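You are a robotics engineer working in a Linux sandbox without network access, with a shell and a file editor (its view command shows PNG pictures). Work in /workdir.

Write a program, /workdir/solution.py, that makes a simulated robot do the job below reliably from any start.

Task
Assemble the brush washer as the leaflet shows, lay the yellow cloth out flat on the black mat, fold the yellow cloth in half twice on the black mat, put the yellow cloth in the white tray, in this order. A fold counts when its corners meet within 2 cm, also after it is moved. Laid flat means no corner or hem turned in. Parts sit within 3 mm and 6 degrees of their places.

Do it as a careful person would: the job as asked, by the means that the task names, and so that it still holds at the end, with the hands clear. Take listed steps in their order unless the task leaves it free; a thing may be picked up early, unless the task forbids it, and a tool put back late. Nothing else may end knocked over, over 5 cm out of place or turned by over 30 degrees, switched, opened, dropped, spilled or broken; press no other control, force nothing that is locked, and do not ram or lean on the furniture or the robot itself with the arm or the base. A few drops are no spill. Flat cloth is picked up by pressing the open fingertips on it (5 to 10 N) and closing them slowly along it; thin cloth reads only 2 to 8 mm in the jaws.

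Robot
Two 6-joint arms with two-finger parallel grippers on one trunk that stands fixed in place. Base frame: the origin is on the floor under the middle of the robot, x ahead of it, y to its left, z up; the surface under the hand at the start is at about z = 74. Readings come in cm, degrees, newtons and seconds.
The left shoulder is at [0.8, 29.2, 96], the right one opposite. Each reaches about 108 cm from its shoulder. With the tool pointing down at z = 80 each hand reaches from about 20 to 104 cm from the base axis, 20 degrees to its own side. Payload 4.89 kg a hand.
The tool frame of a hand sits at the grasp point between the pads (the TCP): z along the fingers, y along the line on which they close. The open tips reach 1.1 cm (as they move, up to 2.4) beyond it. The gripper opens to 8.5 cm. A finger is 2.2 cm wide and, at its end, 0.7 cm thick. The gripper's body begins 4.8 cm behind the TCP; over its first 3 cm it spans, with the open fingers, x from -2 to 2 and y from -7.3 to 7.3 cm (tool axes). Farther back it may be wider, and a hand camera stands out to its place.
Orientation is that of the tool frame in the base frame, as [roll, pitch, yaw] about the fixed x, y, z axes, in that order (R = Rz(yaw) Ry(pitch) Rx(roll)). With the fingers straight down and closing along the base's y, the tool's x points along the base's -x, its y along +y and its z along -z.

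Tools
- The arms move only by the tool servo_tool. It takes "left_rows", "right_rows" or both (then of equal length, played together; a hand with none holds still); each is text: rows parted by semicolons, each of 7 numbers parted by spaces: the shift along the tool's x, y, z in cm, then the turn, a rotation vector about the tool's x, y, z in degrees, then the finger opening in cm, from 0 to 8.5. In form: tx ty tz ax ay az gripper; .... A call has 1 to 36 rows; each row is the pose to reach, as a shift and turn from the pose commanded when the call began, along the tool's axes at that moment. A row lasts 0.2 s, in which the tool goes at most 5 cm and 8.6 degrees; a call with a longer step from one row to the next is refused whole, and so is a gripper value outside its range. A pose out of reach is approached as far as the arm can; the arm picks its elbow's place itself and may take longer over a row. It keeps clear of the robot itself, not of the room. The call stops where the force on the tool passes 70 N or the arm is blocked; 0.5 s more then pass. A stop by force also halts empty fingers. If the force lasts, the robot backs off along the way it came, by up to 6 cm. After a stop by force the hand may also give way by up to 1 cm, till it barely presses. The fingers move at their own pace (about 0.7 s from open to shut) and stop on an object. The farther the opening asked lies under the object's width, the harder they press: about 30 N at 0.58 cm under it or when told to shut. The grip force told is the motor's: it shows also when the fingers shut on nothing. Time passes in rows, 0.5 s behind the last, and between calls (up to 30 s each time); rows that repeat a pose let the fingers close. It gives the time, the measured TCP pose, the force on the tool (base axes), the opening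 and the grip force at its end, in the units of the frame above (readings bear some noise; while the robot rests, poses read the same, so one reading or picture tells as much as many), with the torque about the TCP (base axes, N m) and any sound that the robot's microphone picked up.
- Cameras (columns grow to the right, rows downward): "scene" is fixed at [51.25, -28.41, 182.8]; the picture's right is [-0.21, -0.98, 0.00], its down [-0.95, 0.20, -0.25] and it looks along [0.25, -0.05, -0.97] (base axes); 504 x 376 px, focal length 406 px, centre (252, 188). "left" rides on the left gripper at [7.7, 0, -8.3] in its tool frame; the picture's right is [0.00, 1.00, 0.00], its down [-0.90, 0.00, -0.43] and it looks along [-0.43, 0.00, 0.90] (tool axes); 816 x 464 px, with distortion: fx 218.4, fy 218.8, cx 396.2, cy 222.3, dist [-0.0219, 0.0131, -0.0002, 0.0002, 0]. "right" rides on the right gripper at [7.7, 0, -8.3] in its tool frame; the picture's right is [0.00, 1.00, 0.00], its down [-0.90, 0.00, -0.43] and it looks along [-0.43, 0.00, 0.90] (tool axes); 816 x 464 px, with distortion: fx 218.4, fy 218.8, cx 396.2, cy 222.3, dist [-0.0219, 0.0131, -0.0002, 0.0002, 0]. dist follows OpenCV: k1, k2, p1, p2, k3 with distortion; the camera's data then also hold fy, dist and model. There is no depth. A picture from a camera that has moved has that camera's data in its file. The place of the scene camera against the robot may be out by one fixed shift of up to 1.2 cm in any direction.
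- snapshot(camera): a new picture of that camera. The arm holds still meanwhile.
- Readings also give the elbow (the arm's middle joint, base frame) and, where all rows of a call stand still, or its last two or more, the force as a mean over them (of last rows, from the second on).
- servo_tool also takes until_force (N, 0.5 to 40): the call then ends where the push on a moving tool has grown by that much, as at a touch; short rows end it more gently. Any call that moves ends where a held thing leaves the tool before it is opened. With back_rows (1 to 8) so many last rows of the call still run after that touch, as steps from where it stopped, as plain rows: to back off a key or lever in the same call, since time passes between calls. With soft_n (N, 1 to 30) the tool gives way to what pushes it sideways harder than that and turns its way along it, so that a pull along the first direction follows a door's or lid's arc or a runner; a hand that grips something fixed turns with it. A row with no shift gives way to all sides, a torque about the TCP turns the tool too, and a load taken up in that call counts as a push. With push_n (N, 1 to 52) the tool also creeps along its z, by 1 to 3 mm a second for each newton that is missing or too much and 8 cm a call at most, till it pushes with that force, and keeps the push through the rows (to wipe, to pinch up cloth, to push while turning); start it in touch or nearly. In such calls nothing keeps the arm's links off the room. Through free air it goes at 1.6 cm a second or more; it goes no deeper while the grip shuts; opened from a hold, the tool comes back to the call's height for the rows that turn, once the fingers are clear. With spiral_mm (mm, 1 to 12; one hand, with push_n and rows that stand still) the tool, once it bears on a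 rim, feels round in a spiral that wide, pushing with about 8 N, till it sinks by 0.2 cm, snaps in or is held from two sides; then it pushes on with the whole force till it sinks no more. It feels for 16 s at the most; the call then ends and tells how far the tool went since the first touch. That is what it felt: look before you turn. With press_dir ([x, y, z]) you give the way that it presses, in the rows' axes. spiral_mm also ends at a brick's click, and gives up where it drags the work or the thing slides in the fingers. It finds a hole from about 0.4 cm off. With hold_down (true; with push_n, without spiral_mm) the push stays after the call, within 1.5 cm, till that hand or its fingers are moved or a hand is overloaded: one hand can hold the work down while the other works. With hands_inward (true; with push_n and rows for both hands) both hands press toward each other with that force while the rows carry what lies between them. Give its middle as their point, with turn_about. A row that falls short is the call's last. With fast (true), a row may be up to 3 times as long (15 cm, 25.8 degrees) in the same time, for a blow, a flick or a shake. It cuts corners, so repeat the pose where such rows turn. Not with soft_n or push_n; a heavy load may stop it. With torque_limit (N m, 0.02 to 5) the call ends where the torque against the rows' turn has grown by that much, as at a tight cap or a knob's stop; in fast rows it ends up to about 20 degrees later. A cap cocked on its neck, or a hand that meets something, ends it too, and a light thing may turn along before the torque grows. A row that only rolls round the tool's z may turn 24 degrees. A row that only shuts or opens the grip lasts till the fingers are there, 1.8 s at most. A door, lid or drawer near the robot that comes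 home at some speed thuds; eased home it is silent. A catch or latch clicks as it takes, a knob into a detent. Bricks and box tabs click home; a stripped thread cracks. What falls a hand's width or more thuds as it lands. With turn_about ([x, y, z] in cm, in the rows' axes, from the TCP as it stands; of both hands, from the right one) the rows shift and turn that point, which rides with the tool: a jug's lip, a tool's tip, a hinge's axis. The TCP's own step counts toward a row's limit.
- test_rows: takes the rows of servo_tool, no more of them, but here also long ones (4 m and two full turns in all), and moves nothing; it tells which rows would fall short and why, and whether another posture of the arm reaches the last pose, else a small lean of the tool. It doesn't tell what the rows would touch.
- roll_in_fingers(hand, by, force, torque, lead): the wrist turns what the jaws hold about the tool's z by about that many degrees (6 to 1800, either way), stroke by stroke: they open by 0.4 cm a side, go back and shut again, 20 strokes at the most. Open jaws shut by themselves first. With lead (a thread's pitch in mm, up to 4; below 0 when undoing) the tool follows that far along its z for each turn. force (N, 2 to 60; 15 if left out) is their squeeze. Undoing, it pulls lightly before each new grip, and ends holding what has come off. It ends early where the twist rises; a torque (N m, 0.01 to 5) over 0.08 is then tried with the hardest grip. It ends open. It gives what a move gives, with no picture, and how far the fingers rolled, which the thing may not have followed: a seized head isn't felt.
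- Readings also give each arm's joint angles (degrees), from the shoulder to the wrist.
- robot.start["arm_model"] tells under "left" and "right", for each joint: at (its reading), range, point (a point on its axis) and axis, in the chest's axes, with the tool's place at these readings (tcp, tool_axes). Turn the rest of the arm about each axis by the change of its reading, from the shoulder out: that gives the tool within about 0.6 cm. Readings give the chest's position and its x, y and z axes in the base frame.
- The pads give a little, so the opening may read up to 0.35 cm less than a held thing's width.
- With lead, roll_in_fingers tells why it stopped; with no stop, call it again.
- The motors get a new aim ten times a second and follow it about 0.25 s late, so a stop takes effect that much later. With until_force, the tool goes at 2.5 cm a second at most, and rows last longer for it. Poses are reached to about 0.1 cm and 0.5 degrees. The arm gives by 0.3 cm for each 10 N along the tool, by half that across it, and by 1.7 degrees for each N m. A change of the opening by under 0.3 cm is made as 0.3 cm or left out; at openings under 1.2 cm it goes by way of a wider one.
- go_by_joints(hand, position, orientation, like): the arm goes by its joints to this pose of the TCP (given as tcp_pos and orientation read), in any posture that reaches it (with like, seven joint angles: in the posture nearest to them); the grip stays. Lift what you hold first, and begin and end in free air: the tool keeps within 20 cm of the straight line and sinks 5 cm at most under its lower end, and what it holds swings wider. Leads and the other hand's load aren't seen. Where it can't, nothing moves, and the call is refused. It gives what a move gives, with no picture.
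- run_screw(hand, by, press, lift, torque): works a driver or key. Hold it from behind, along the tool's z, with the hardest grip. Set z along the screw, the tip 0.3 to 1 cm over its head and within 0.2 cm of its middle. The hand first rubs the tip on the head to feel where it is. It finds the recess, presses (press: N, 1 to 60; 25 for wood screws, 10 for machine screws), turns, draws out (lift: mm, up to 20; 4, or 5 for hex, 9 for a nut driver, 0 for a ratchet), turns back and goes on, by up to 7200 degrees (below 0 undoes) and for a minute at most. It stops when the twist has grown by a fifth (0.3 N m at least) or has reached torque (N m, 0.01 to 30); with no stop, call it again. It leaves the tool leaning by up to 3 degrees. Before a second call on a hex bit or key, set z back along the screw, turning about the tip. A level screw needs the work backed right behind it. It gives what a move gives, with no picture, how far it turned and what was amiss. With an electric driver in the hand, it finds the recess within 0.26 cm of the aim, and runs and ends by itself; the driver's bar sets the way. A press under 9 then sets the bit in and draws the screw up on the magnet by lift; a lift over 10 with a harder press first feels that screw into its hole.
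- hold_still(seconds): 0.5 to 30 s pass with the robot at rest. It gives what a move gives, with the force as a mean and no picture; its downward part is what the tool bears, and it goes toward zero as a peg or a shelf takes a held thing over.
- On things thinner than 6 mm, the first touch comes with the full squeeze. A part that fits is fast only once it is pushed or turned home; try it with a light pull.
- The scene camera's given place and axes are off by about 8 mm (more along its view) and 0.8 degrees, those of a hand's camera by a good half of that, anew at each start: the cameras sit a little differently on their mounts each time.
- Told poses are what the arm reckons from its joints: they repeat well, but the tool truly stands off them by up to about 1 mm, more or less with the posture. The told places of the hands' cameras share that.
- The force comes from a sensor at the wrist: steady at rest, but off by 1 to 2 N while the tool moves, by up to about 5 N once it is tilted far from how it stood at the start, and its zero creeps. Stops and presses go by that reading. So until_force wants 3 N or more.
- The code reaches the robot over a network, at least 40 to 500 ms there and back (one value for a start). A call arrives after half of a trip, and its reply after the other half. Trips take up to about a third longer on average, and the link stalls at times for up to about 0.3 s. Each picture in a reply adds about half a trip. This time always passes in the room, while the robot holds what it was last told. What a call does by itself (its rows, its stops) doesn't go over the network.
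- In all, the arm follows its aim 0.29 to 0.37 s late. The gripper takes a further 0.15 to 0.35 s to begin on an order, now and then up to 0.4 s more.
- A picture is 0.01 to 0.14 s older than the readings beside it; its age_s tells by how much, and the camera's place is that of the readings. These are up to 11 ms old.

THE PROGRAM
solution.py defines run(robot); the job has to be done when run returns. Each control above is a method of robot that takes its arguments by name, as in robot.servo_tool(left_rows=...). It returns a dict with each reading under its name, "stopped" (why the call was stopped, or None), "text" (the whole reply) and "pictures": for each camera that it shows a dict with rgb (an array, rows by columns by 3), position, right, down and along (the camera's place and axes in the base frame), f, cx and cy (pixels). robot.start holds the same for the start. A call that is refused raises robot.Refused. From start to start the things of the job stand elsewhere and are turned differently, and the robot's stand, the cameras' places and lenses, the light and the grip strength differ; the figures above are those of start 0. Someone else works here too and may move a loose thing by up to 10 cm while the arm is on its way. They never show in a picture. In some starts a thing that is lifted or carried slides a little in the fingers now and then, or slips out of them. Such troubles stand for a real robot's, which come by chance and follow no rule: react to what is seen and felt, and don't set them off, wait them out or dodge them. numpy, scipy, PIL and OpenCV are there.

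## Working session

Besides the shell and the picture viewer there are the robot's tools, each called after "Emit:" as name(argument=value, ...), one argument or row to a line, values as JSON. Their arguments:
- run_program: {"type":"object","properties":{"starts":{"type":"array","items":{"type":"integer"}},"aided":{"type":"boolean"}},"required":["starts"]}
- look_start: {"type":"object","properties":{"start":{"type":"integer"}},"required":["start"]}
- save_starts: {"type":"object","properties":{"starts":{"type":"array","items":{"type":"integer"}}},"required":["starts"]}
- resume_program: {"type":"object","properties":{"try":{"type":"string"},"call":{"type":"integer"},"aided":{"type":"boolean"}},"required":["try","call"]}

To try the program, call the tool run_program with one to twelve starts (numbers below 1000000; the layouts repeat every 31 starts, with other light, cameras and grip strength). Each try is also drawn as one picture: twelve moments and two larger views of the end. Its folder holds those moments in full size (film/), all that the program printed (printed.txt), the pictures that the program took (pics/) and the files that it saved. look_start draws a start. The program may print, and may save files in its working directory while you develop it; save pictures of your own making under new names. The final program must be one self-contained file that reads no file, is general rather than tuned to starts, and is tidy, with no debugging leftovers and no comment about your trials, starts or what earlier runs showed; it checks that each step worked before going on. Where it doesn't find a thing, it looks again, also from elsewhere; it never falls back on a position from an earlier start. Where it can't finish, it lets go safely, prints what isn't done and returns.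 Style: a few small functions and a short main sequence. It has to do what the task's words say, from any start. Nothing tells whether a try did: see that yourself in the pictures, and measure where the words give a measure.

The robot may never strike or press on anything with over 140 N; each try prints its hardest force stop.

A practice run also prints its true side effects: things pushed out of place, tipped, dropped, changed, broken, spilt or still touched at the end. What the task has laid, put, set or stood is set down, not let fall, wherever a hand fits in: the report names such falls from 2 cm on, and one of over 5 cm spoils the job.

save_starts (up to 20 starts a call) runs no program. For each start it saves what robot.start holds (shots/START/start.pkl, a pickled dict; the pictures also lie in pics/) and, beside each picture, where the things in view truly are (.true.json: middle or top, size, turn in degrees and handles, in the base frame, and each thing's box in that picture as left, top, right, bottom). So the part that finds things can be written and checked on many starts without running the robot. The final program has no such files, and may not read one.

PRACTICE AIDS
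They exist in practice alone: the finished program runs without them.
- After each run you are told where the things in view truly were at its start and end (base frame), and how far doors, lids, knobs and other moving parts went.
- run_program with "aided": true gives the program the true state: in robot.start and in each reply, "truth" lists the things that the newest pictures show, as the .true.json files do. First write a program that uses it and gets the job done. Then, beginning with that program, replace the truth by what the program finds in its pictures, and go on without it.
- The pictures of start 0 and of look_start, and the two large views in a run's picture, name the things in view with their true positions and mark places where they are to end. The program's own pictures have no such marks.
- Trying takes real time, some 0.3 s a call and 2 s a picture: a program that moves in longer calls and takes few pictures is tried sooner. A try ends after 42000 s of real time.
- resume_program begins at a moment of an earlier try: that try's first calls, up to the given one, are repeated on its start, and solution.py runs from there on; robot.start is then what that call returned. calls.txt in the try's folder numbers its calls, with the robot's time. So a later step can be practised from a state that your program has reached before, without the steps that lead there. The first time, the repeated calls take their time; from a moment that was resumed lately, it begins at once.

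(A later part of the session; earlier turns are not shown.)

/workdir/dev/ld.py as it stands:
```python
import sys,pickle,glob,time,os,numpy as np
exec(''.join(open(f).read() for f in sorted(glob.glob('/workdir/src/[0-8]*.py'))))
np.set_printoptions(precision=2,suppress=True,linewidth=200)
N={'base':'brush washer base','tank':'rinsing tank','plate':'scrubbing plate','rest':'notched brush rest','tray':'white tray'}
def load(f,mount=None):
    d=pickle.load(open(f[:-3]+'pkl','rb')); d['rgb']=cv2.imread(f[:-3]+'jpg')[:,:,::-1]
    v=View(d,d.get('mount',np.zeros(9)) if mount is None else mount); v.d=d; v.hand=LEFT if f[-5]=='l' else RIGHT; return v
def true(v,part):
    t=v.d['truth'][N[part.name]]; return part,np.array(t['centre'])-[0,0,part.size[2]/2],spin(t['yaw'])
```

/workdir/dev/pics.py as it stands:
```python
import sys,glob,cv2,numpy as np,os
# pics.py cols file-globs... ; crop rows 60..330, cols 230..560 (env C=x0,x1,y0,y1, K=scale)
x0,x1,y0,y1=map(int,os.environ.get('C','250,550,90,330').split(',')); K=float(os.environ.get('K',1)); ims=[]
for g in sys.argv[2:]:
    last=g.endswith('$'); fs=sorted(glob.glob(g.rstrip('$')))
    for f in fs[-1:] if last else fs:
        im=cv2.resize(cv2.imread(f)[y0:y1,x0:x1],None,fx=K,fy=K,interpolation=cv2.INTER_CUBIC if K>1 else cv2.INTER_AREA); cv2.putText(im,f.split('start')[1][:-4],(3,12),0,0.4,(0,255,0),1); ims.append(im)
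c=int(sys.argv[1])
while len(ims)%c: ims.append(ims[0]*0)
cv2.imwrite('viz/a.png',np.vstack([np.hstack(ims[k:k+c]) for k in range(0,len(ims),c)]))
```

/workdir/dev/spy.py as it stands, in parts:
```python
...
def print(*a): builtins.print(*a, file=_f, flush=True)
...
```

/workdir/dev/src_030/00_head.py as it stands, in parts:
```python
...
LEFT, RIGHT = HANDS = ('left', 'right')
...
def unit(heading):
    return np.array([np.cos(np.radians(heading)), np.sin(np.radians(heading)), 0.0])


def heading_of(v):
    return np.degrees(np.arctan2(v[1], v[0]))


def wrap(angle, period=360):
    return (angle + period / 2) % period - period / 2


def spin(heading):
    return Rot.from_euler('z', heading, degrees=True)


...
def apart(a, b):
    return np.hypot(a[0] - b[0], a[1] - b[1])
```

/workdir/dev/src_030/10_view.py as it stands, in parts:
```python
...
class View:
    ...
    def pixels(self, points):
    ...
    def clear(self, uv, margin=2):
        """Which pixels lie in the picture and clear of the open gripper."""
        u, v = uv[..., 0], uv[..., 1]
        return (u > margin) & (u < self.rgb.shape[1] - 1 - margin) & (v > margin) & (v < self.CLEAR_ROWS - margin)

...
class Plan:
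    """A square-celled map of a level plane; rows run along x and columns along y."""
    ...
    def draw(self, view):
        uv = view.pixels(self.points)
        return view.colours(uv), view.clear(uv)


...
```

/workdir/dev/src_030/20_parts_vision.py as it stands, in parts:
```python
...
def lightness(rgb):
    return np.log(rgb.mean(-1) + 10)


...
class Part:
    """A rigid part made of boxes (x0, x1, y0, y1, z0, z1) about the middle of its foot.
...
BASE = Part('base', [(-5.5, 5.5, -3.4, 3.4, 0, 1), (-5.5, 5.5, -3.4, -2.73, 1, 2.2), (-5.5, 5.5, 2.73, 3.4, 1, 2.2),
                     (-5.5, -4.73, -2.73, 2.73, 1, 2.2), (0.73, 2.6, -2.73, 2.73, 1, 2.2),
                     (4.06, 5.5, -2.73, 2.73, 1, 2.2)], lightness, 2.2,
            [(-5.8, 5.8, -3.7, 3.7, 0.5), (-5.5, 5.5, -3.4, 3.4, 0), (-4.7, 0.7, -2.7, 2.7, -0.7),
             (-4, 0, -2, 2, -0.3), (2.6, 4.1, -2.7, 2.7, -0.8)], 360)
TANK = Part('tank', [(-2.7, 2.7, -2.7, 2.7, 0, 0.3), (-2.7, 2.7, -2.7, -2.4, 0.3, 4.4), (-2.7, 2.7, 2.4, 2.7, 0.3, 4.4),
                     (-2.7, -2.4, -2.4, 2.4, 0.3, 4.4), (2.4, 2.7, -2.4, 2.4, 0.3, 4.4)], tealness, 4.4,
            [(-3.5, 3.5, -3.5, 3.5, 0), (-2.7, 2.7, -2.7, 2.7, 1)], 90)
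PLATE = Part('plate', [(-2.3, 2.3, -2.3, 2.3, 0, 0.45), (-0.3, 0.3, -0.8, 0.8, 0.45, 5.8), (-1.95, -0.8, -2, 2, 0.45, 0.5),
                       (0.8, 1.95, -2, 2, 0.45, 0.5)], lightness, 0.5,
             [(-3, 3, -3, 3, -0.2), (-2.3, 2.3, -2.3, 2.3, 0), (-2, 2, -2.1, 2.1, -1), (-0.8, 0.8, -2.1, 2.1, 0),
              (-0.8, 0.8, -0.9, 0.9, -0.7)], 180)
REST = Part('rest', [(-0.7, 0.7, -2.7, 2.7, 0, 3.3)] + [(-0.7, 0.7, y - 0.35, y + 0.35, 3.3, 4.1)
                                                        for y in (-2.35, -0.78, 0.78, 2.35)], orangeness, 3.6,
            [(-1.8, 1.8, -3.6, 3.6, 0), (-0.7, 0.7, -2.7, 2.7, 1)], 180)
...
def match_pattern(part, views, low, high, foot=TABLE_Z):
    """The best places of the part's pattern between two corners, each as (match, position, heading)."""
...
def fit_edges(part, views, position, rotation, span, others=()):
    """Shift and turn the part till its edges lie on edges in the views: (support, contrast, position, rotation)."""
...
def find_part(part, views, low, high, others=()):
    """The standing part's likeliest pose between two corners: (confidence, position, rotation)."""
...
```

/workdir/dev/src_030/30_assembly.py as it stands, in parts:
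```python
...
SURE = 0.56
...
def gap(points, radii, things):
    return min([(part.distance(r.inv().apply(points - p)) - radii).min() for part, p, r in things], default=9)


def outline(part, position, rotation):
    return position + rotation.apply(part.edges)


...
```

```bash
cd /workdir; for s in 0 1 5 7 9 19 21 22 25 30; do echo "== $s"; sed '/FIT/q' runs/030_start$s/log.txt | grep -v "plan\|__init__" | cut -c1-150; done
```

```text
== 0
#27 t66 pick ('rest[ 0.06  0.08 -0.05] -0.3 t0', 5.4)
LAID DOWN rest 2
#40 t100 search rest[ 0.05 -0.03  0.  ] -7.1 t90
#45 t116 pick ('rest[-0.13 -0.09  0.  ] -5.1 t90', 5.4)
#50 t126 stand_up 
#59 t153 search rest[ 0.03 -0.   -0.05] -0.6 t0
#63 t165 inspect base[0.1  0.01 0.  ] -0.5 t0 r0.91 r1.00 b0.92 b0.92
#68 t177 pick ('tank[-0.03 -0.    0.  ] -0.4 t0', 5.4)
#71 t183 insert FAILED the base is not where it was
Trying again: the base is not where it was
#85 t215 search tank[ 0.08 -0.02  0.  ] 0.1 t0
#89 t225 inspect base[0.09 0.02 0.  ] -0.5 t0 t0.94 b0.90 b0.90
#94 t237 pick ('tank[0.09 0.   0.  ] 0.1 t0', 5.4)
#101 t249 insert rim-1.21 end-1.13
#107 t262 inspect base[ 0.03 -0.05  0.  ] 0.3 t0 t0.94 b0.86 b0.89 t0.90
#112 t273 pick ('plate[0.19 0.01 0.  ] 0.3 t0', 1.6)
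   spiral:  [] stopped in row 3 (right hand): it sank and bears again, or is held from two sides; the commanded pose is now the measured one
#120 t301 insert rim-0.02 end-3.80
#126 t314 inspect base[ 0.07 -0.08  0.  ] -0.4 t0 p0.70 b0.86 b0.91 t0.86 p0.62
#131 t323 pick ('rest[ 0.01  0.03 -0.05] 0.4 t0', 1.41)
#138 t336 insert rim-1.00 end-0.96
#144 t348 inspect base[ 0.02 -0.06  0.  ] 0.1 t0 r0.81 b0.80 b0.84 t0.83 p0.61 r0.70
t348 FIT tank[0.03 0.03 0.  ] 0 t0 plate[0.12 0.07 0.1 ] 1 t0 rest[-0.06 -0.02  0.15] 0 t0
== 1
#27 t76 pick ('rest[ 0.03 -0.16 -0.05] -0.6 t0', 1.41)
LAID DOWN rest 1
#41 t124 search rest[-0.03 -0.07  0.  ] 1.3 t90
#46 t143 pick ('rest[-0.08  0.03  0.  ] 0.3 t90', 1.41)
#51 t155 stand_up 
#59 t180 search rest[-0.05 -0.01 -0.05] 0.9 t0
#63 t192 search base[-0.   0.  -0.2] 0.5 t1
#68 t206 pick ('base[ 0.07 -0.05 -0.2 ] -0.5 t1', 6.8)
#77 t229 inspect base[ 0.01 -0.01  0.  ] 0.5 t0 r0.85 r0.78 b0.87 b0.97 b0.98
#82 t244 pick ('tank[-0.13  0.05  0.  ] -0.1 t0', 5.4)
#89 t259 insert rim-1.21 end-1.12
#95 t272 inspect base[ 0.06 -0.05  0.  ] 0.0 t0 t0.98 b0.88 b0.85 t0.88
#100 t286 pick ('plate[-0.04 -0.01  0.  ] 0.4 t0', 1.6)
#107 t302 insert rim-3.99 end-3.92
#113 t316 inspect base[-0.04 -0.03  0.  ] 0.0 t0 p0.74 b0.94 b0.93 t0.85 p0.54
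#118 t331 pick ('rest[-0.08  0.09 -0.05] -0.1 t0', 1.41)
   spiral:  [] stopped in row 3 (left hand): it sank and bears again, or is held from two sides; the commanded pose is now the measured one
#127 t358 insert rim-0.03 end-0.91
#133 t374 inspect base[-0.04  0.01  0.  ] -0.3 t0 r0.73 b0.86 b0.89 t0.84 p0.52 r0.79
t374 FIT tank[-0.05 -0.07  0.  ] 0 t0 plate[-0.12 -0.14  0.1 ] 0 t0 rest[-0.01 -0.07  0.15] -1 t0
== 5
#27 t76 pick ('tank[0.12 0.01 0.  ] 0.4 t0', 5.41)
LAID DOWN tank 1
#40 t116 search tank[ 0.09 -0.04  0.  ] -1.7 t90
#42 t125 pick FAILED the tank has moved
#44 t129 stand_up FAILED the tank has moved
Trying again: the tank has moved
#52 t151 search tank[ 0.1  -0.01  0.  ] -0.3 t90
#57 t165 pick ('tank[0.08 0.06 0.  ] -11.3 t90', 5.41)
#62 t178 stand_up 
#70 t202 search tank[ 0.06 -0.01  0.  ] 0.2 t90
#75 t218 pick ('tank[-0.13 -0.15  0.  ] -13.8 t90', 5.41)
   STOP #76 stopped in row 7 (right hand): the held thing left the tool; the commanded pose is now the measured one
#78 t223 stand_up FAILED stopped in row 7 (right hand): the held thing left the tool; the commanded pose is now the measured one
Trying again: stopped in row 7 (right hand): the held thing left the tool; the commanded pose is now the measured one
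#86 t247 search tank[ 0.04 -0.04  0.  ] -0.5 t90
#91 t264 pick ('tank[-0.07 -0.09  0.  ] -19.5 t90', 5.41)
#96 t276 stand_up 
#104 t300 search tank[0.08 0.05 0.  ] -0.2 t0
#109 t315 pick ('base[0.04 0.02 0.  ] -0.1 t0', 6.78)
#118 t339 inspect base[-0.01  0.02  0.  ] 0.0 t0 t0.96 t0.26 t1.00 t0.83 t0.82 b0.91 b0.94 b0.94
#123 t353 pick ('tank[ 0.08 -0.    0.  ] -0.2 t0', 5.41)
#130 t367 insert rim-1.19 end-1.15
#136 t380 inspect base[0.07 0.01 0.  ] 0.3 t0 t0.91 b0.86 b0.86 t0.79
#141 t394 pick ('plate[-0.03 -0.07  0.  ] -0.3 t0', 1.6)
#148 t411 insert rim-4.01 end-3.94
#154 t424 inspect base[ 0.04 -0.    0.  ] 0.3 t0 p0.71 b0.81 b0.81 t0.78 p0.59
#159 t438 pick ('rest[ 0.04 -0.02 -0.05] 0.2 t0', 1.41)
   spiral:  [] None
#167 t470 insert FAILED the rest did not go home
Trying again: the rest did not go home
#181 t507 search rest[ 0.02 -0.09 -0.05] -0.1 t0
#185 t519 inspect base[-0.01 -0.03  0.  ] -0.7 t0 r0.68 b0.84 b0.82 t0.82 p0.57
#190 t533 pick ('rest[ 0.09 -0.04 -0.05] -0.1 t0', 1.41)
   spiral:  [] stopped in row 3 (right hand): it sank and bears again, or is held from two sides; the commanded pose is now the measured one
#198 t551 insert rim-0.53 end-1.22
#204 t567 inspect base[ 0.1  -0.05  0.  ] -0.4 t0 r0.70 b0.79 b0.79 t0.80 p0.54 r0.77
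t567 FIT tank[0.1  0.13 0.  ] 0 t0 plate[0.1  0.13 0.1 ] 0 t0 rest[-0.03 -0.06  0.15] 0 t0
== 7
#26 t62 inspect base[-0.05  0.08  0.  ] 0.1 t0 b0.98 b0.98
#31 t74 pick ('tank[ 0.04  0.08 -0.1 ] -0.6 t2', 5.43)
#38 t86 insert rim-1.18 end-1.16
#44 t100 inspect base[0.03 0.08 0.  ] -0.2 t0 t0.93 b0.90 b0.90 t0.93
#46 t106 pick FAILED the plate has moved
Trying again: the plate has moved
#52 t116 search plate[-0.01  0.08  0.  ] 0.5 t0
#56 t127 inspect base[0.02 0.08 0.  ] -0.1 t0 p0.26 b0.89 b0.89 t0.92
#61 t137 pick ('plate[0.06 0.08 0.  ] 0.5 t0', 1.61)
#68 t152 insert rim-3.98 end-3.91
#74 t168 inspect base[0.03 0.08 0.  ] -0.1 t0 p0.73 b0.88 b0.88 t0.88 p0.48
#79 t178 pick ('rest[ 0.07  0.17 -0.05] 0.0 t0', 5.39)
   spiral:  [] None
#87 t209 insert FAILED the rest did not go home
Trying again: the rest did not go home
#101 t241 search rest[ 0.05  0.04 -0.05] -0.2 t0
#105 t253 inspect base[0.   0.05 0.  ] 0.4 t0 r0.85 b0.86 b0.86 t0.84 p0.52
#110 t263 pick ('rest[ 0.05  0.15 -0.05] -0.2 t0', 5.39)
#117 t276 insert rim-1.01 end-0.93
#123 t289 inspect base[0.   0.08 0.  ] 0.1 t0 r0.84 b0.84 b0.84 t0.84 p0.51 r0.73
t289 FIT tank[-0.02 -0.07  0.  ] 0 t0 plate[ 0.06 -0.12  0.1 ] 0 t0 rest[-0.05  0.02  0.15] 0 t0
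== 9
#27 t67 pick ('rest[-0.05 -0.11 -0.05] -0.8 t0', 5.39)
LAID DOWN rest 2
#40 t103 search rest[-0.1   0.12  0.  ] -0.6 t90
#45 t116 pick ('rest[-0.14 -0.01  0.  ] -3.6 t90', 5.39)
#50 t127 stand_up 
#59 t154 search rest[-0.1   0.05 -0.05] 0.4 t0
#64 t165 pick ('base[-0.02  0.05  0.  ] -0.0 t0', 6.8)
#73 t185 inspect base[-0.02  0.07  0.  ] 0.0 t0 r0.88 r0.85 b0.89 b0.96 b0.97
#75 t188 pick FAILED the tank has moved
Trying again: the tank has moved
#85 t213 search tank[0.03 0.1  0.  ] -0.1 t0
#89 t224 inspect base[-0.01  0.04  0.  ] 0.0 t0 t0.29 b0.97 b0.97
#94 t235 pick ('tank[-0.04  0.13  0.  ] -0.1 t0', 5.39)
#101 t250 insert rim-1.23 end-1.19
#107 t266 inspect base[-0.08  0.12  0.  ] 0.2 t0 t0.95 b0.89 b0.93 t0.92
#112 t275 pick ('plate[-0.05  0.07  0.  ] -0.6 t0', 1.61)
#119 t289 insert rim-4.01 end-3.94
#125 t306 inspect base[-0.08  0.13  0.  ] 0.2 t0 p0.69 b0.90 b0.90 t0.92 p0.60
#130 t317 pick ('rest[-0.01  0.16 -0.05] 0.4 t0', 1.41)
   spiral:  [] None
#138 t346 insert rim-0.18 end-0.93
#144 t360 inspect base[-0.06  0.07  0.  ] -0.5 t0 r0.73 b0.81 b0.83 t0.93 p0.60 r0.74
t360 FIT tank[ 0.02 -0.    0.  ] 0 t0 plate[-0.05 -0.07  0.1 ] 0 t0 rest[-0.08 -0.    0.15] 0 t0
== 19
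#26 t60 inspect base[-0.04  0.03  0.  ] 0.2 t0 b0.90 b0.91
#31 t72 pick ('tank[-0.06 -0.    0.  ] 0.0 t0', 5.4)
#38 t85 insert rim-1.16 end-1.12
#44 t96 inspect base[-0.02  0.02  0.  ] -0.2 t0 t0.98 b0.89 b0.91 t0.82
#49 t111 pick ('plate[ 0.02 -0.03  0.  ] 0.0 t0', 0.6)
#56 t125 insert rim-4.27 end-4.21
#62 t138 inspect base[-0.01  0.01  0.  ] 0.0 t0 p0.75 b0.90 b0.90 t0.84 p0.65
#67 t149 pick ('rest[ 0.04  0.11 -0.05] 0.5 t0', 1.4)
#74 t161 insert rim-1.03 end-0.95
#80 t175 inspect base[-0.03 -0.01  0.  ] 0.0 t0 r0.78 b0.90 b0.90 t0.89 p0.63 r0.83
t175 FIT tank[-0.01  0.05  0.  ] 0 t0 plate[-0.01  0.05  0.1 ] 0 t0 rest[-0.02 -0.    0.15] 0 t0
== 21
#27 t73 pick ('base[-0.02  0.06  0.  ] 0.1 t0', 6.81)
   STOP #28 stopped in row 7 (right hand): the held thing left the tool; the commanded pose is now the measured one
Trying again: stopped in row 7 (right hand): the held thing left the tool; the commanded pose is now the measured one
#34 t90 search base[-0.03 -0.03  0.  ] 0.0 t0
#39 t104 pick ('base[0.04 0.05 0.  ] 0.0 t0', 6.81)
#48 t126 inspect base[-0.03  0.01  0.  ] 0.0 t0 b0.96 b0.96 b0.85 b0.87
#53 t142 pick ('tank[-0.13  0.15  0.  ] 0.0 t0', 5.41)
#60 t155 insert rim-1.20 end-1.16
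#66 t167 inspect base[0.02 0.06 0.  ] 0.0 t0 t0.94 b0.90 b0.92 t0.87
#71 t180 pick ('plate[-0.08  0.08  0.  ] 1.1 t0', 1.61)
#78 t197 insert rim-3.99 end-3.91
#84 t213 inspect base[-0.04  0.06  0.  ] -0.2 t0 p0.70 b0.89 b0.90 t0.86 p0.67
#89 t225 pick ('rest[-0.01  0.12 -0.05] 0.6 t0', 1.4)
#96 t239 insert rim-1.01 end-0.94
#102 t253 inspect base[-0.03  0.05  0.  ] -0.0 t0 r0.88 b0.84 b0.86 t0.88 p0.70 r0.72
t253 FIT tank[0.02 0.   0.  ] 0 t0 plate[0.09 0.07 0.1 ] 0 t0 rest[-0.01  0.07  0.15] 0 t0
== 22
lay down failed no hand can get at the rest
#26 t76 inspect base[ 0.04 -0.06  0.  ] 0.2 t0 b0.92 b0.93
#31 t90 pick ('tank[0.07 0.02 0.  ] 0.5 t0', 5.4)
#38 t105 insert rim-1.22 end-1.14
#44 t121 inspect base[-0.    0.02  0.  ] 0.2 t0 t0.90 b0.90 b0.93 t0.86
#49 t134 pick ('plate[-0.15 -0.07  0.  ] 0.5 t0', 1.6)
#56 t152 insert rim-3.98 end-3.92
#62 t168 inspect base[ 0.05 -0.06  0.  ] 0.0 t0 p0.73 b0.87 b0.91 t0.75 p0.47
#67 t182 pick ('rest[-0.    0.03 -0.05] -0.1 t0', 5.4)
#74 t198 insert rim-1.02 end-0.96
#80 t213 inspect base[0.03 0.07 0.  ] -0.5 t0 r0.81 b0.93 b0.93 t0.75 p0.49 r0.69
t213 FIT tank[-0.1  -0.01  0.  ] 0 t0 plate[-0.24 -0.06  0.1 ] 0 t0 rest[-0.02  0.    0.15] 0 t0
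== 25
#27 t63 pick ('base[ 0.   -0.05  0.  ] -0.0 t0', 6.79)
#36 t85 inspect base[0.05 0.05 0.  ] -0.3 t0 b0.89 b0.91 b0.91
#41 t99 pick ('tank[-0.09 -0.09  0.  ] 0.5 t0', 5.39)
#48 t112 insert rim-1.20 end-1.14
#54 t125 inspect base[0.04 0.   0.  ] -0.3 t0 t0.81 b0.92 b0.94 t0.88
#59 t139 pick ('plate[ 0.08 -0.14  0.  ] -0.0 t0', 1.61)
#66 t153 insert rim-3.97 end-3.91
#72 t165 inspect base[0.02 0.03 0.  ] -0.3 t0 p0.78 b0.88 b0.90 t0.84 p0.73
#77 t177 pick ('rest[-0.08  0.01 -0.05] 0.0 t0', 1.4)
#84 t190 insert rim-1.00 end-0.92
#90 t205 inspect base[0.04 0.   0.  ] -0.6 t0 r0.78 b0.88 b0.88 t0.85 p0.68 r0.73
t205 FIT tank[-0.   0.1  0. ] 0 t0 plate[-0.   0.2  0.1] 0 t0 rest[-0.03  0.    0.15] 0 t0
== 30
#27 t63 pick ('base[-0.08  0.05  0.  ] 0.1 t0', 6.8)
#36 t82 inspect base[0.06 0.02 0.  ] -0.2 t0 b0.99 b0.94 b0.94
#41 t94 pick ('tank[0.1  0.18 0.  ] 0.5 t0', 5.41)
#48 t108 insert rim-1.19 end-1.13
#54 t121 inspect base[0.02 0.12 0.  ] -0.3 t0 t0.99 b0.90 b0.88 t0.84
#59 t131 pick ('plate[-0.05  0.    0.  ] -0.9 t0', 1.58)
#66 t145 insert rim-4.00 end-3.92
#72 t155 inspect base[0.02 0.12 0.  ] -0.3 t0 p0.77 b0.84 b0.84 t0.82 p0.59
#77 t166 pick ('rest[-0.04  0.14 -0.05] 0.1 t0', 5.41)
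   STOP #78 stopped in row 7 (right hand): the held thing left the tool; the commanded pose is now the measured one
Trying again: stopped in row 7 (right hand): the held thing left the tool; the commanded pose is now the measured one
#88 t193 search rest[0.01 0.04 0.  ] 3.0 t90
#94 t212 pick ('rest[-0.05  0.05  0.  ] 89.0 t90', 5.41)
#99 t224 stand_up 
#107 t245 search rest[ 0.02  0.07 -0.05] 0.2 t0
#111 t256 inspect base[0.05 0.12 0.  ] -0.3 t0 r0.92 r1.00 b0.86 b0.87 t0.83 p0.57
#116 t269 pick ('rest[-0.03  0.11 -0.05] 0.2 t0', 1.39)
#123 t281 insert rim-0.98 end-0.92
#129 t296 inspect base[0.07 0.08 0.  ] -0.5 t0 r0.85 b0.84 b0.84 t0.81 p0.66 r0.83
t296 FIT tank[0.   0.13 0.  ] -1 t0 plate[0.   0.13 0.1 ] 0 t0 rest[-0.03  0.04  0.15] -1 t0
```

```bash
cd /workdir; C=0,816,0,300 K=0.6 python3 dev/pics.py 3 runs/030_start8/02[6-9]*.jpg runs/030_start8/03[0-9]*.jpg runs/030_start8/10[0-2]*.jpg; ls runs/030_start8 | tail -n +200 | grep jpg | tr '\n' ' '
```

```text
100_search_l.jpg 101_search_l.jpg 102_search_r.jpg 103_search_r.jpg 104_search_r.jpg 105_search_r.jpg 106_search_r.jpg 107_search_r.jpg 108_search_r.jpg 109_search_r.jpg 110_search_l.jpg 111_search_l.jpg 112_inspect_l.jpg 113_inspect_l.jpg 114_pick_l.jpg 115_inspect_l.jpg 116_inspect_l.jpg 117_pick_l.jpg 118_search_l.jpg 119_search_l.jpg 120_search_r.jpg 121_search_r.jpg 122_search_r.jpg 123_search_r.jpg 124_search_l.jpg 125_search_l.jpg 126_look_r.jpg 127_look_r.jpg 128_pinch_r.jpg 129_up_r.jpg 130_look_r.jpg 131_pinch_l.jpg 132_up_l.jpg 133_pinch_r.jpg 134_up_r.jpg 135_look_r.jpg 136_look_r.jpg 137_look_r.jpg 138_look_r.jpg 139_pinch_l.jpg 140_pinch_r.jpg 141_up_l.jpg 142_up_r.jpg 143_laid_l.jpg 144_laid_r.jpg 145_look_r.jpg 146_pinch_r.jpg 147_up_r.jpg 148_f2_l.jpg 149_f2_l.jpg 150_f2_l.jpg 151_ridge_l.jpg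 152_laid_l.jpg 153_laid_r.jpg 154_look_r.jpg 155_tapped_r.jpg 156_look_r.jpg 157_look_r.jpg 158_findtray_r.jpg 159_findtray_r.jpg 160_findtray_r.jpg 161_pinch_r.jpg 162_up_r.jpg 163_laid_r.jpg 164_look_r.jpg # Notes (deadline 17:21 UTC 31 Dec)
```

View /workdir/viz/a.png

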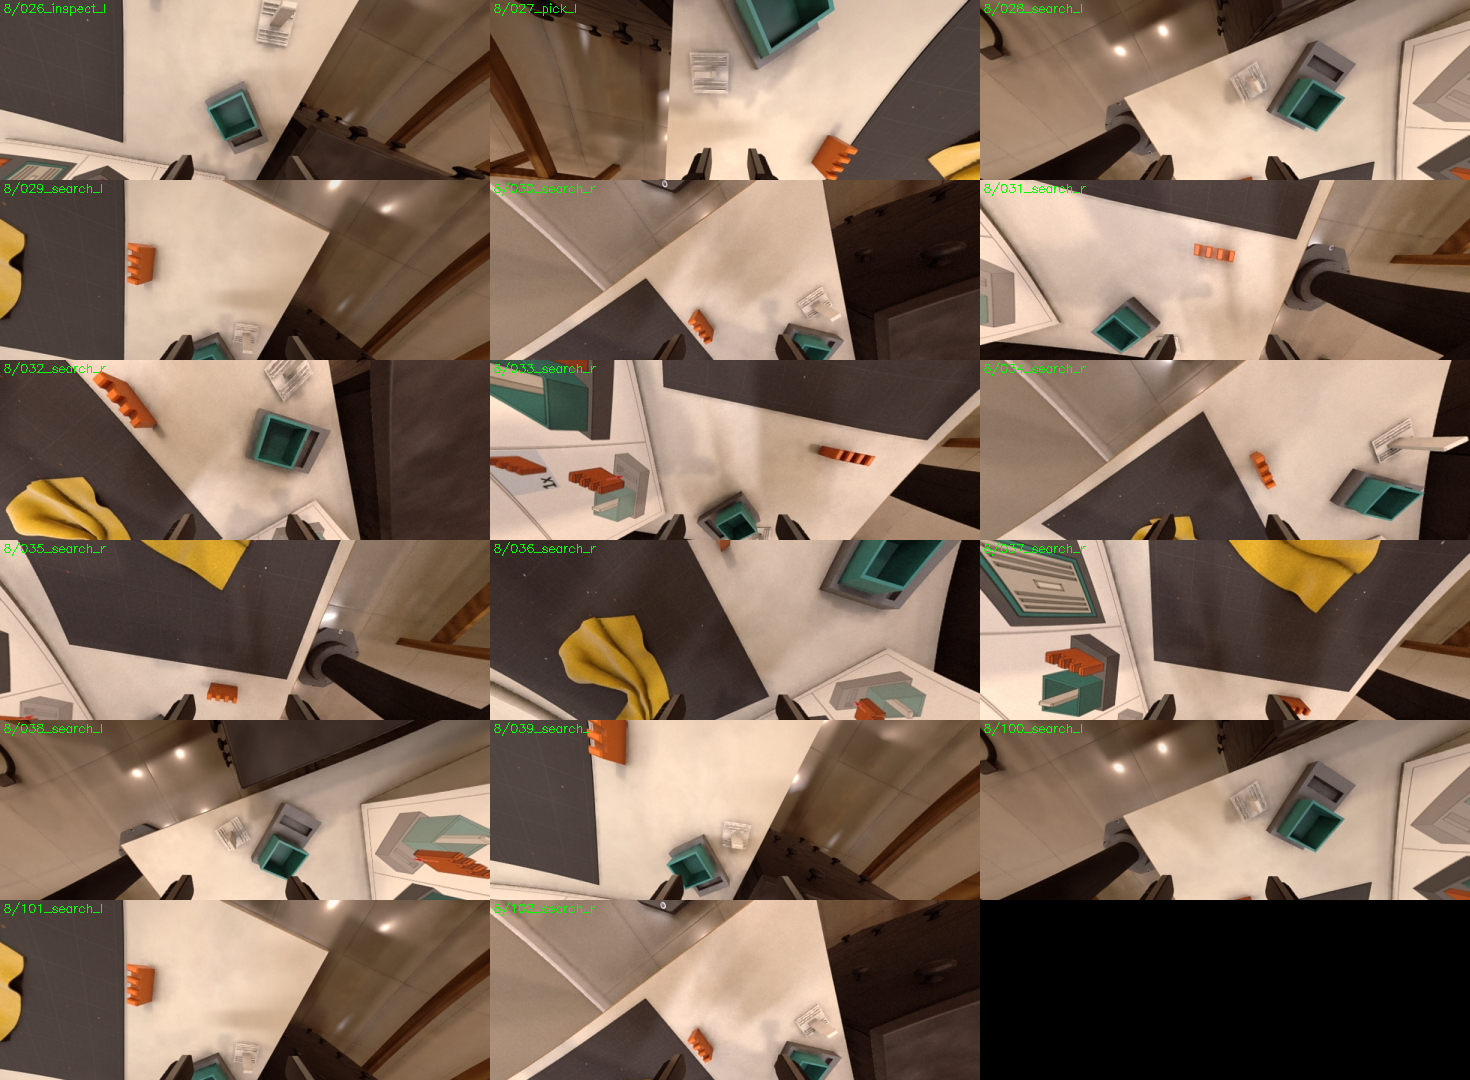

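```bash
cd /workdir; cat > /tmp/p1.py <<'E'
exec(open('dev/ld.py').read())
R='runs/030_start8/'
for a in (28,30,32,38,110):
    vs=[load(glob.glob(R+'%03d_*.jpg'%k)[0]) for k in (a,a+1)]
    t=true(vs[0],PLATE); others=[true(vs[0],p) for p in (BASE,REST,TANK)]
    print(a,'true',t[1],vs[0].d['truth'][N['plate']]['yaw'], 'sup at truth %.2f %.2f'%fit_edges(PLATE,vs,t[1],t[2],0.3,others)[:2], [round(fit_edges(PLATE,[v],t[1],t[2],0.3,others)[0],2) for v in vs])
    for m,p,h in match_pattern(PLATE,vs,t[1][:2]-15,t[1][:2]+15)[:6]:
        s=fit_edges(PLATE,vs,p,spin(h),0.6,others)
        print('   %.2f'%m,p-t[1],h,'sup %.2f con %.2f'%s[:2])
E
python3 /tmp/p1.py
```

```text
28 true [77.8 12.2 74. ] 12.0 sup at truth 0.72 0.47 [np.float64(0.74), np.float64(0.8)]
   0.48 [-6.95 14.05  0.  ] 90 sup 0.43 con 0.36
   0.47 [11.2  -7.55  0.  ] 135 sup 0.26 con 0.21
   0.46 [ 9.7  -9.05  0.  ] 45 sup 0.24 con 0.20
   0.45 [-2.15 -0.95  0.  ] 170 sup 0.37 con 0.29
   0.43 [4.15 7.15 0.  ] 90 sup 0.46 con 0.51
   0.43 [9.7  0.25 0.  ] 135 sup 0.65 con 0.43
30 true [77.8 12.2 74. ] 12.0 sup at truth 0.78 0.50 [np.float64(0.78), 0]
   0.58 [ 6.4 -7.7  0. ] 45 sup 0.52 con 0.54
   0.54 [ 4.3 -5.6  0. ] 45 sup 0.60 con 0.55
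   0.48 [11.2  -2.45  0.  ] 35 sup 0.00 con 0.00
   0.44 [-14.45   6.85   0.  ] 90 sup 0.28 con 0.32
   0.44 [-8.9   6.85  0.  ] 0 sup 0.29 con 0.40
   0.39 [-13.1   -9.65   0.  ] 135 sup 0.28 con 0.16
32 true [77.8 12.2 74. ] 12.0 sup at truth 0.64 0.51 [np.float64(0.64), 0]
   0.50 [5.95 6.85 0.  ] 90 sup 0.38 con 0.43
   0.44 [ 8.05 -2.6   0.  ] 135 sup 0.40 con 0.42
   0.40 [11.5  -2.75  0.  ] 50 sup 0.42 con 0.43
   0.40 [ 9.55 -0.95  0.  ] 45 sup 0.39 con 0.34
   0.38 [ 7.15 -8.    0.  ] 45 sup 0.47 con 0.48
   0.37 [10.6  7.   0. ] 90 sup 0.34 con 0.39
38 true [77.8 12.2 74. ] 12.0 sup at truth 0.73 0.49 [np.float64(0.78), np.float64(0.69)]
   0.47 [4.9  7.15 0.  ] 90 sup 0.43 con 0.39
   0.45 [ 1.   -0.35  0.  ] 165 sup 0.41 con 0.35
   0.44 [14.05  7.15  0.  ] 90 sup 0.30 con 0.33
   0.44 [-14.     7.15   0.  ] 90 sup 0.37 con 0.28
   0.43 [-0.8  -0.95  0.  ] 60 sup 0.35 con 0.30
   0.43 [ 8.35 -8.9   0.  ] 40 sup 0.20 con 0.29
110 true [77.8 12.2 74. ] 12.0 sup at truth 0.71 0.49 [np.float64(0.73), np.float64(0.68)]
   0.47 [4.9  7.15 0.  ] 90 sup 0.42 con 0.39
   0.45 [14.05  7.15  0.  ] 90 sup 0.30 con 0.32
   0.43 [-0.8 -1.1  0. ] 65 sup 0.31 con 0.30
   0.43 [ 8.35 -8.9   0.  ] 40 sup 0.25 con 0.34
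   0.43 [10.3  -6.65  0.  ] 65 sup 0.35 con 0.40
   0.43 [ 0.1  -0.35  0.  ] 10 sup 0.72 con 0.49
```

```bash
cd /workdir; cat > /tmp/p2.py <<'E'
exec(open('dev/ld.py').read())
ims=[]
for R in sorted(glob.glob('runs/030_start*/'))+sorted(glob.glob('runs/023_start*/')):
    fs=sorted(glob.glob(R+'*.jpg')); 
    M={h:[load(f).mount for f in fs[11:60] if f[-5]==h[0]][0] for h in HANDS}
    vs=[load(f,M[LEFT if f[-5]=='l' else RIGHT]) for f in fs[4:8]]
    t=true(vs[-1],PLATE)
    pl=Plan(t[1][:2]-4.5,t[1][:2]+4.5,74.5,0.075)
    ms=[pl.draw(v) for v in vs]
    im=sum(m*s[...,None] for m,s in ms)/np.maximum(sum(s.astype(int) for m,s in ms),1)[...,None]
    im=np.clip((im-im.mean())*2.5+150,0,255).astype(np.uint8)[:120,:120,::-1].copy(); cv2.putText(im,R[5:-1].replace('_start','_'),(2,10),0,0.35,(0,0,255)); ims.append(im)
R='runs/030_start8/'
for a in (28,30,38):
    vs=[load(glob.glob(R+'%03d_*.jpg'%k)[0]) for k in (a,a+1)]
    t=true(vs[-1],PLATE)
    pl=Plan(t[1][:2]-4.5,t[1][:2]+4.5,74.5,0.075)
    ms=[pl.draw(v) for v in vs]
    im=sum(m*s[...,None] for m,s in ms)/np.maximum(sum(s.astype(int) for m,s in ms),1)[...,None]
    im=np.clip((im-im.mean())*2.5+150,0,255).astype(np.uint8)[:120,:120,::-1].copy(); ims.append(im)
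while len(ims)%9: ims.append(ims[0]*0)
cv2.imwrite('viz/a.png',cv2.resize(np.vstack([np.hstack(ims[k:k+9]) for k in range(0,len(ims),9)]),None,fx=1.4,fy=1.4))
E
python3 /tmp/p2.py; ls runs | cut -c1-3 | sort | uniq -c | tr '\n' ' '
```

```text
      1 003       1 004       4 005      12 006      12 007      12 008      12 009      12 010      12 011      12 012       1 013       1 014       1 015      12 016      12 017       1 018       1 019       1 020       1 021       1 022      12 023       1 024       1 025       1 026       1 027      12 028      12 029      12 030 
```

View /workdir/viz/a.png

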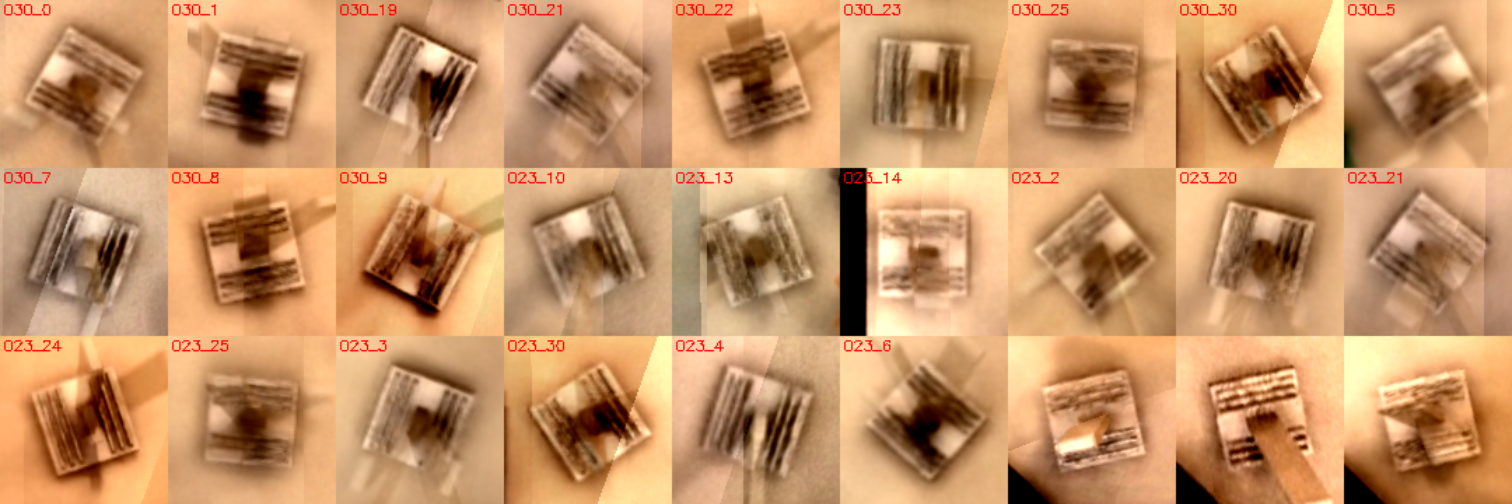

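```bash
cd /workdir; nproc; cat > dev/t_plate.py <<'E'
exec(open('dev/ld.py').read())
from multiprocessing import Pool
cv2.setNumThreads(1)
def cases():
    out=[]
    for R in sorted(glob.glob('runs/030_start*/'))+sorted(glob.glob('runs/023_start*/')):
        fs=sorted(glob.glob(R+'*.jpg'))
        out.append((R,fs[4:8]))
        g=[f for f in fs[11:42] if 'inspect' in f or 'search' in f]
        out+= [(R,g[k:k+2]) for k in range(0,len(g)-1,2)]
    return out
def mk(variant):
    if variant=='old': return PLATE
    sig,cap,mid=variant
    def rough(rgb):
        light=lightness(rgb); return np.minimum(abs(light-cv2.GaussianBlur(light,(0,0),sig)),cap)/cap*0.3
    return Part('plate',PLATE.boxes,rough,0.5,[(-3.3,3.3,-3.3,3.3,0),(-2.4,2.4,-2.4,2.4,1),(-0.7,0.7,-2.1,2.1,mid)],180)
V=['old',(1.5,.03,.5),(1.5,.015,.5),(2.5,.04,.5),(1.0,.015,.4)]
P=[mk(v) for v in V]
def one(c):
    R,fs=c; al=sorted(glob.glob(R+'*.pkl'))
    M={h:[pickle.load(open(f,'rb'))['mount'] for f in al[11:] if f[-5]==h[0]][0] for h in HANDS}
    vs=[load(f,M[LEFT if f[-5]=='l' else RIGHT]) for f in fs]
    try: t=true(vs[-1],PLATE); others=[true(vs[-1],p) for p in (BASE,REST,TANK) if vs[-1].d['truth'][N[p.name]]['tilt']<5]
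    except KeyError: return
    if abs(t[1][2]-74)>0.3: return
    if not any(v.clear(v.pixels(outline(*t))).mean()>0.9 for v in vs): return
    res=[]
    for p in P:
        conf,pos,rot=find_part(p,vs,t[1][:2]-14,t[1][:2]+14,others)
        ok=pos is not None and apart(pos,t[1])<0.35 and abs(wrap(heading_of(rot.apply(unit(0)))-heading_of(t[2].apply(unit(0))),180))<5
        res.append((conf,ok))
    return fs[0],len(fs),res
if __name__=='__main__':
    with Pool(8) as pool: rs=[r for r in pool.map(one,cases()) if r]
    for n in (4,2):
        a=np.array([r[2] for r in rs if r[1]==n])
        for k,v in enumerate(V):
            c,ok=a[:,k,0],a[:,k,1]>0
            print(n,v,'n',len(c),'found',(ok&(c>SURE)).sum(),'right-but-low',(ok&(c<=SURE)).sum(),'false',(~ok&(c>SURE)).sum(),'min/med ok',c[ok].min().round(2),np.median(c[ok]).round(2), 'false conf',c[~ok&(c>SURE)].round(2))
E
time python3 dev/t_plate.py
```

```text
2
4 old n 24 found 23 right-but-low 1 false 0 min/med ok 0.5 0.62 false conf []
4 (1.5, 0.03, 0.5) n 24 found 20 right-but-low 0 false 3 min/med ok 0.59 0.66 false conf [0.57 0.56 0.56]
4 (1.5, 0.015, 0.5) n 24 found 16 right-but-low 1 false 1 min/med ok 0.56 0.63 false conf [0.59]
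4 (2.5, 0.04, 0.5) n 24 found 3 right-but-low 0 false 7 min/med ok 0.59 0.63 false conf [0.56 0.57 0.57 0.57 0.59 0.57 0.56]
4 (1.0, 0.015, 0.4) n 24 found 24 right-but-low 0 false 0 min/med ok 0.57 0.66 false conf []
2 old n 61 found 46 right-but-low 4 false 3 min/med ok 0.53 0.62 false conf [0.64 0.57 0.64]
2 (1.5, 0.03, 0.5) n 61 found 42 right-but-low 0 false 7 min/med ok 0.57 0.64 false conf [0.57 0.62 0.57 0.6  0.66 0.57 0.59]
2 (1.5, 0.015, 0.5) n 61 found 31 right-but-low 4 false 3 min/med ok 0.53 0.61 false conf [0.58 0.57 0.57]
2 (2.5, 0.04, 0.5) n 61 found 19 right-but-low 2 false 13 min/med ok 0.53 0.63 false conf [0.57 0.57 0.57 0.59 0.6  0.58 0.58 0.6  0.61 0.58 0.65 0.58 0.58]
2 (1.0, 0.015, 0.4) n 61 found 51 right-but-low 0 false 2 min/med ok 0.56 0.66 false conf [0.63 0.6 ]
real	3m35.888s
user	7m1.811s
sys	0m3.935s
```

```bash
cd /workdir; cat > /tmp/p3.py <<'E'
exec(open('dev/t_plate.py').read().split("def mk")[0])
def mk(variant):
    if variant=='old': return PLATE
    kind,sig,cap,mid,ring=variant
    def rough(rgb):
        light=lightness(rgb); fine=abs(light-cv2.GaussianBlur(light,(0,0),sig))
        if kind==1: return np.minimum(fine,cap)/cap*0.3
        if kind==2: return cv2.GaussianBlur(fine/(fine+cap),(0,0),1.5)
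        if kind==3: return cv2.medianBlur(fine/(fine+cap),5)
        if kind==4: return cv2.erode(cv2.GaussianBlur(fine/(fine+cap),(0,0),1.0),np.ones((3,3)))
    return Part('plate',PLATE.boxes,rough,0.5,[(-ring,ring,-ring,ring,0),(-2.4,2.4,-2.4,2.4,1),(-0.7,0.7,-2.1,2.1,mid)],180)
V=['old',(1,1.0,.015,.4,3.3),(2,1.0,.01,.4,3.3),(2,0.7,.005,.4,3.5),(3,1.0,.01,.4,3.5),(2,1.0,.01,.4,4),(2,1.0,.004,.5,3.6)]
P=[mk(v) for v in V]
def one(c):
    R,fs=c; al=sorted(glob.glob(R+'*.pkl'))
    M={h:[pickle.load(open(f,'rb'))['mount'] for f in al[11:40] if f[-5]==h[0]][0] for h in HANDS}
    vs=[load(f,M[LEFT if f[-5]=='l' else RIGHT]) for f in fs]
    try: t=true(vs[-1],PLATE); others=[true(vs[-1],p) for p in (BASE,REST,TANK) if vs[-1].d['truth'][N[p.name]]['tilt']<5]
    except KeyError: return
    if abs(t[1][2]-74)>0.3: return
    if not any(v.clear(v.pixels(outline(*t))).mean()>0.9 for v in vs): return
    res=[]
    for p in P:
        ms=[(m,apart(q,t[1]),abs(wrap(h-heading_of(t[2].apply(unit(0))),180))) for m,q,h in match_pattern(p,vs,t[1][:2]-14,t[1][:2]+14) if gap(q[None],0,others)>2.3]
        g=[m for m in ms if m[1]<0.7]; b=[m for m in ms if m[1]>2.5]
        res.append((g[0][0] if g else 0,b[0][0] if b else 0.3,g[0][2] if g else 99))
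    return fs[0],len(fs),res
if __name__=='__main__':
    with Pool(2) as pool: rs=[r for r in pool.map(one,cases()) if r]
    for n in (4,2):
        a=np.array([r[2] for r in rs if r[1]==n])
        for k,v in enumerate(V):
            g,b,h=a[:,k].T
            print(n,v,'n',len(g),'true pct',np.percentile(g,[0,5,15,50]).round(2),'false pct',np.percentile(b,[50,90,100]).round(2),'top',(g>b).sum(),'head<10',(h<10).sum(),'mod90',(abs(wrap(h,90))<10).sum())
E
time python3 /tmp/p3.py
```

```text
4 old n 24 true pct [0.42 0.45 0.5  0.59] false pct [0.42 0.48 0.49] top 23 head<10 24 mod90 24
4 (1, 1.0, 0.015, 0.4, 3.3) n 24 true pct [0.5  0.57 0.62 0.67] false pct [0.39 0.43 0.46] top 24 head<10 24 mod90 24
4 (2, 1.0, 0.01, 0.4, 3.3) n 24 true pct [0.62 0.78 0.79 0.82] false pct [0.45 0.53 0.57] top 24 head<10 24 mod90 24
4 (2, 0.7, 0.005, 0.4, 3.5) n 24 true pct [0.59 0.81 0.81 0.84] false pct [0.46 0.56 0.57] top 24 head<10 24 mod90 24
4 (3, 1.0, 0.01, 0.4, 3.5) n 24 true pct [0.57 0.8  0.81 0.83] false pct [0.45 0.53 0.55] top 24 head<10 24 mod90 24
4 (2, 1.0, 0.01, 0.4, 4) n 24 true pct [0.55 0.81 0.82 0.84] false pct [0.44 0.5  0.53] top 24 head<10 24 mod90 24
4 (2, 1.0, 0.004, 0.5, 3.6) n 24 true pct [0.59 0.79 0.81 0.82] false pct [0.47 0.54 0.57] top 24 head<10 24 mod90 24
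2 old n 61 true pct [0.   0.   0.   0.47] false pct [0.45 0.49 0.56] top 35 head<10 48 mod90 58
2 (1, 1.0, 0.015, 0.4, 3.3) n 61 true pct [0.42 0.46 0.49 0.59] false pct [0.38 0.43 0.47] top 60 head<10 52 mod90 60
2 (2, 1.0, 0.01, 0.4, 3.3) n 61 true pct [0.67 0.7  0.71 0.79] false pct [0.48 0.54 0.55] top 61 head<10 56 mod90 61
2 (2, 0.7, 0.005, 0.4, 3.5) n 61 true pct [0.71 0.73 0.75 0.81] false pct [0.48 0.53 0.58] top 61 head<10 60 mod90 61
2 (3, 1.0, 0.01, 0.4, 3.5) n 61 true pct [0.7  0.73 0.74 0.81] false pct [0.48 0.53 0.55] top 61 head<10 56 mod90 61
2 (2, 1.0, 0.01, 0.4, 4) n 61 true pct [0.74 0.75 0.76 0.82] false pct [0.47 0.53 0.61] top 61 head<10 56 mod90 61
2 (2, 1.0, 0.004, 0.5, 3.6) n 61 true pct [0.69 0.71 0.74 0.8 ] false pct [0.49 0.54 0.58] top 61 head<10 54 mod90 60
real	2m10.906s
user	4m0.457s
sys	0m5.287s
```

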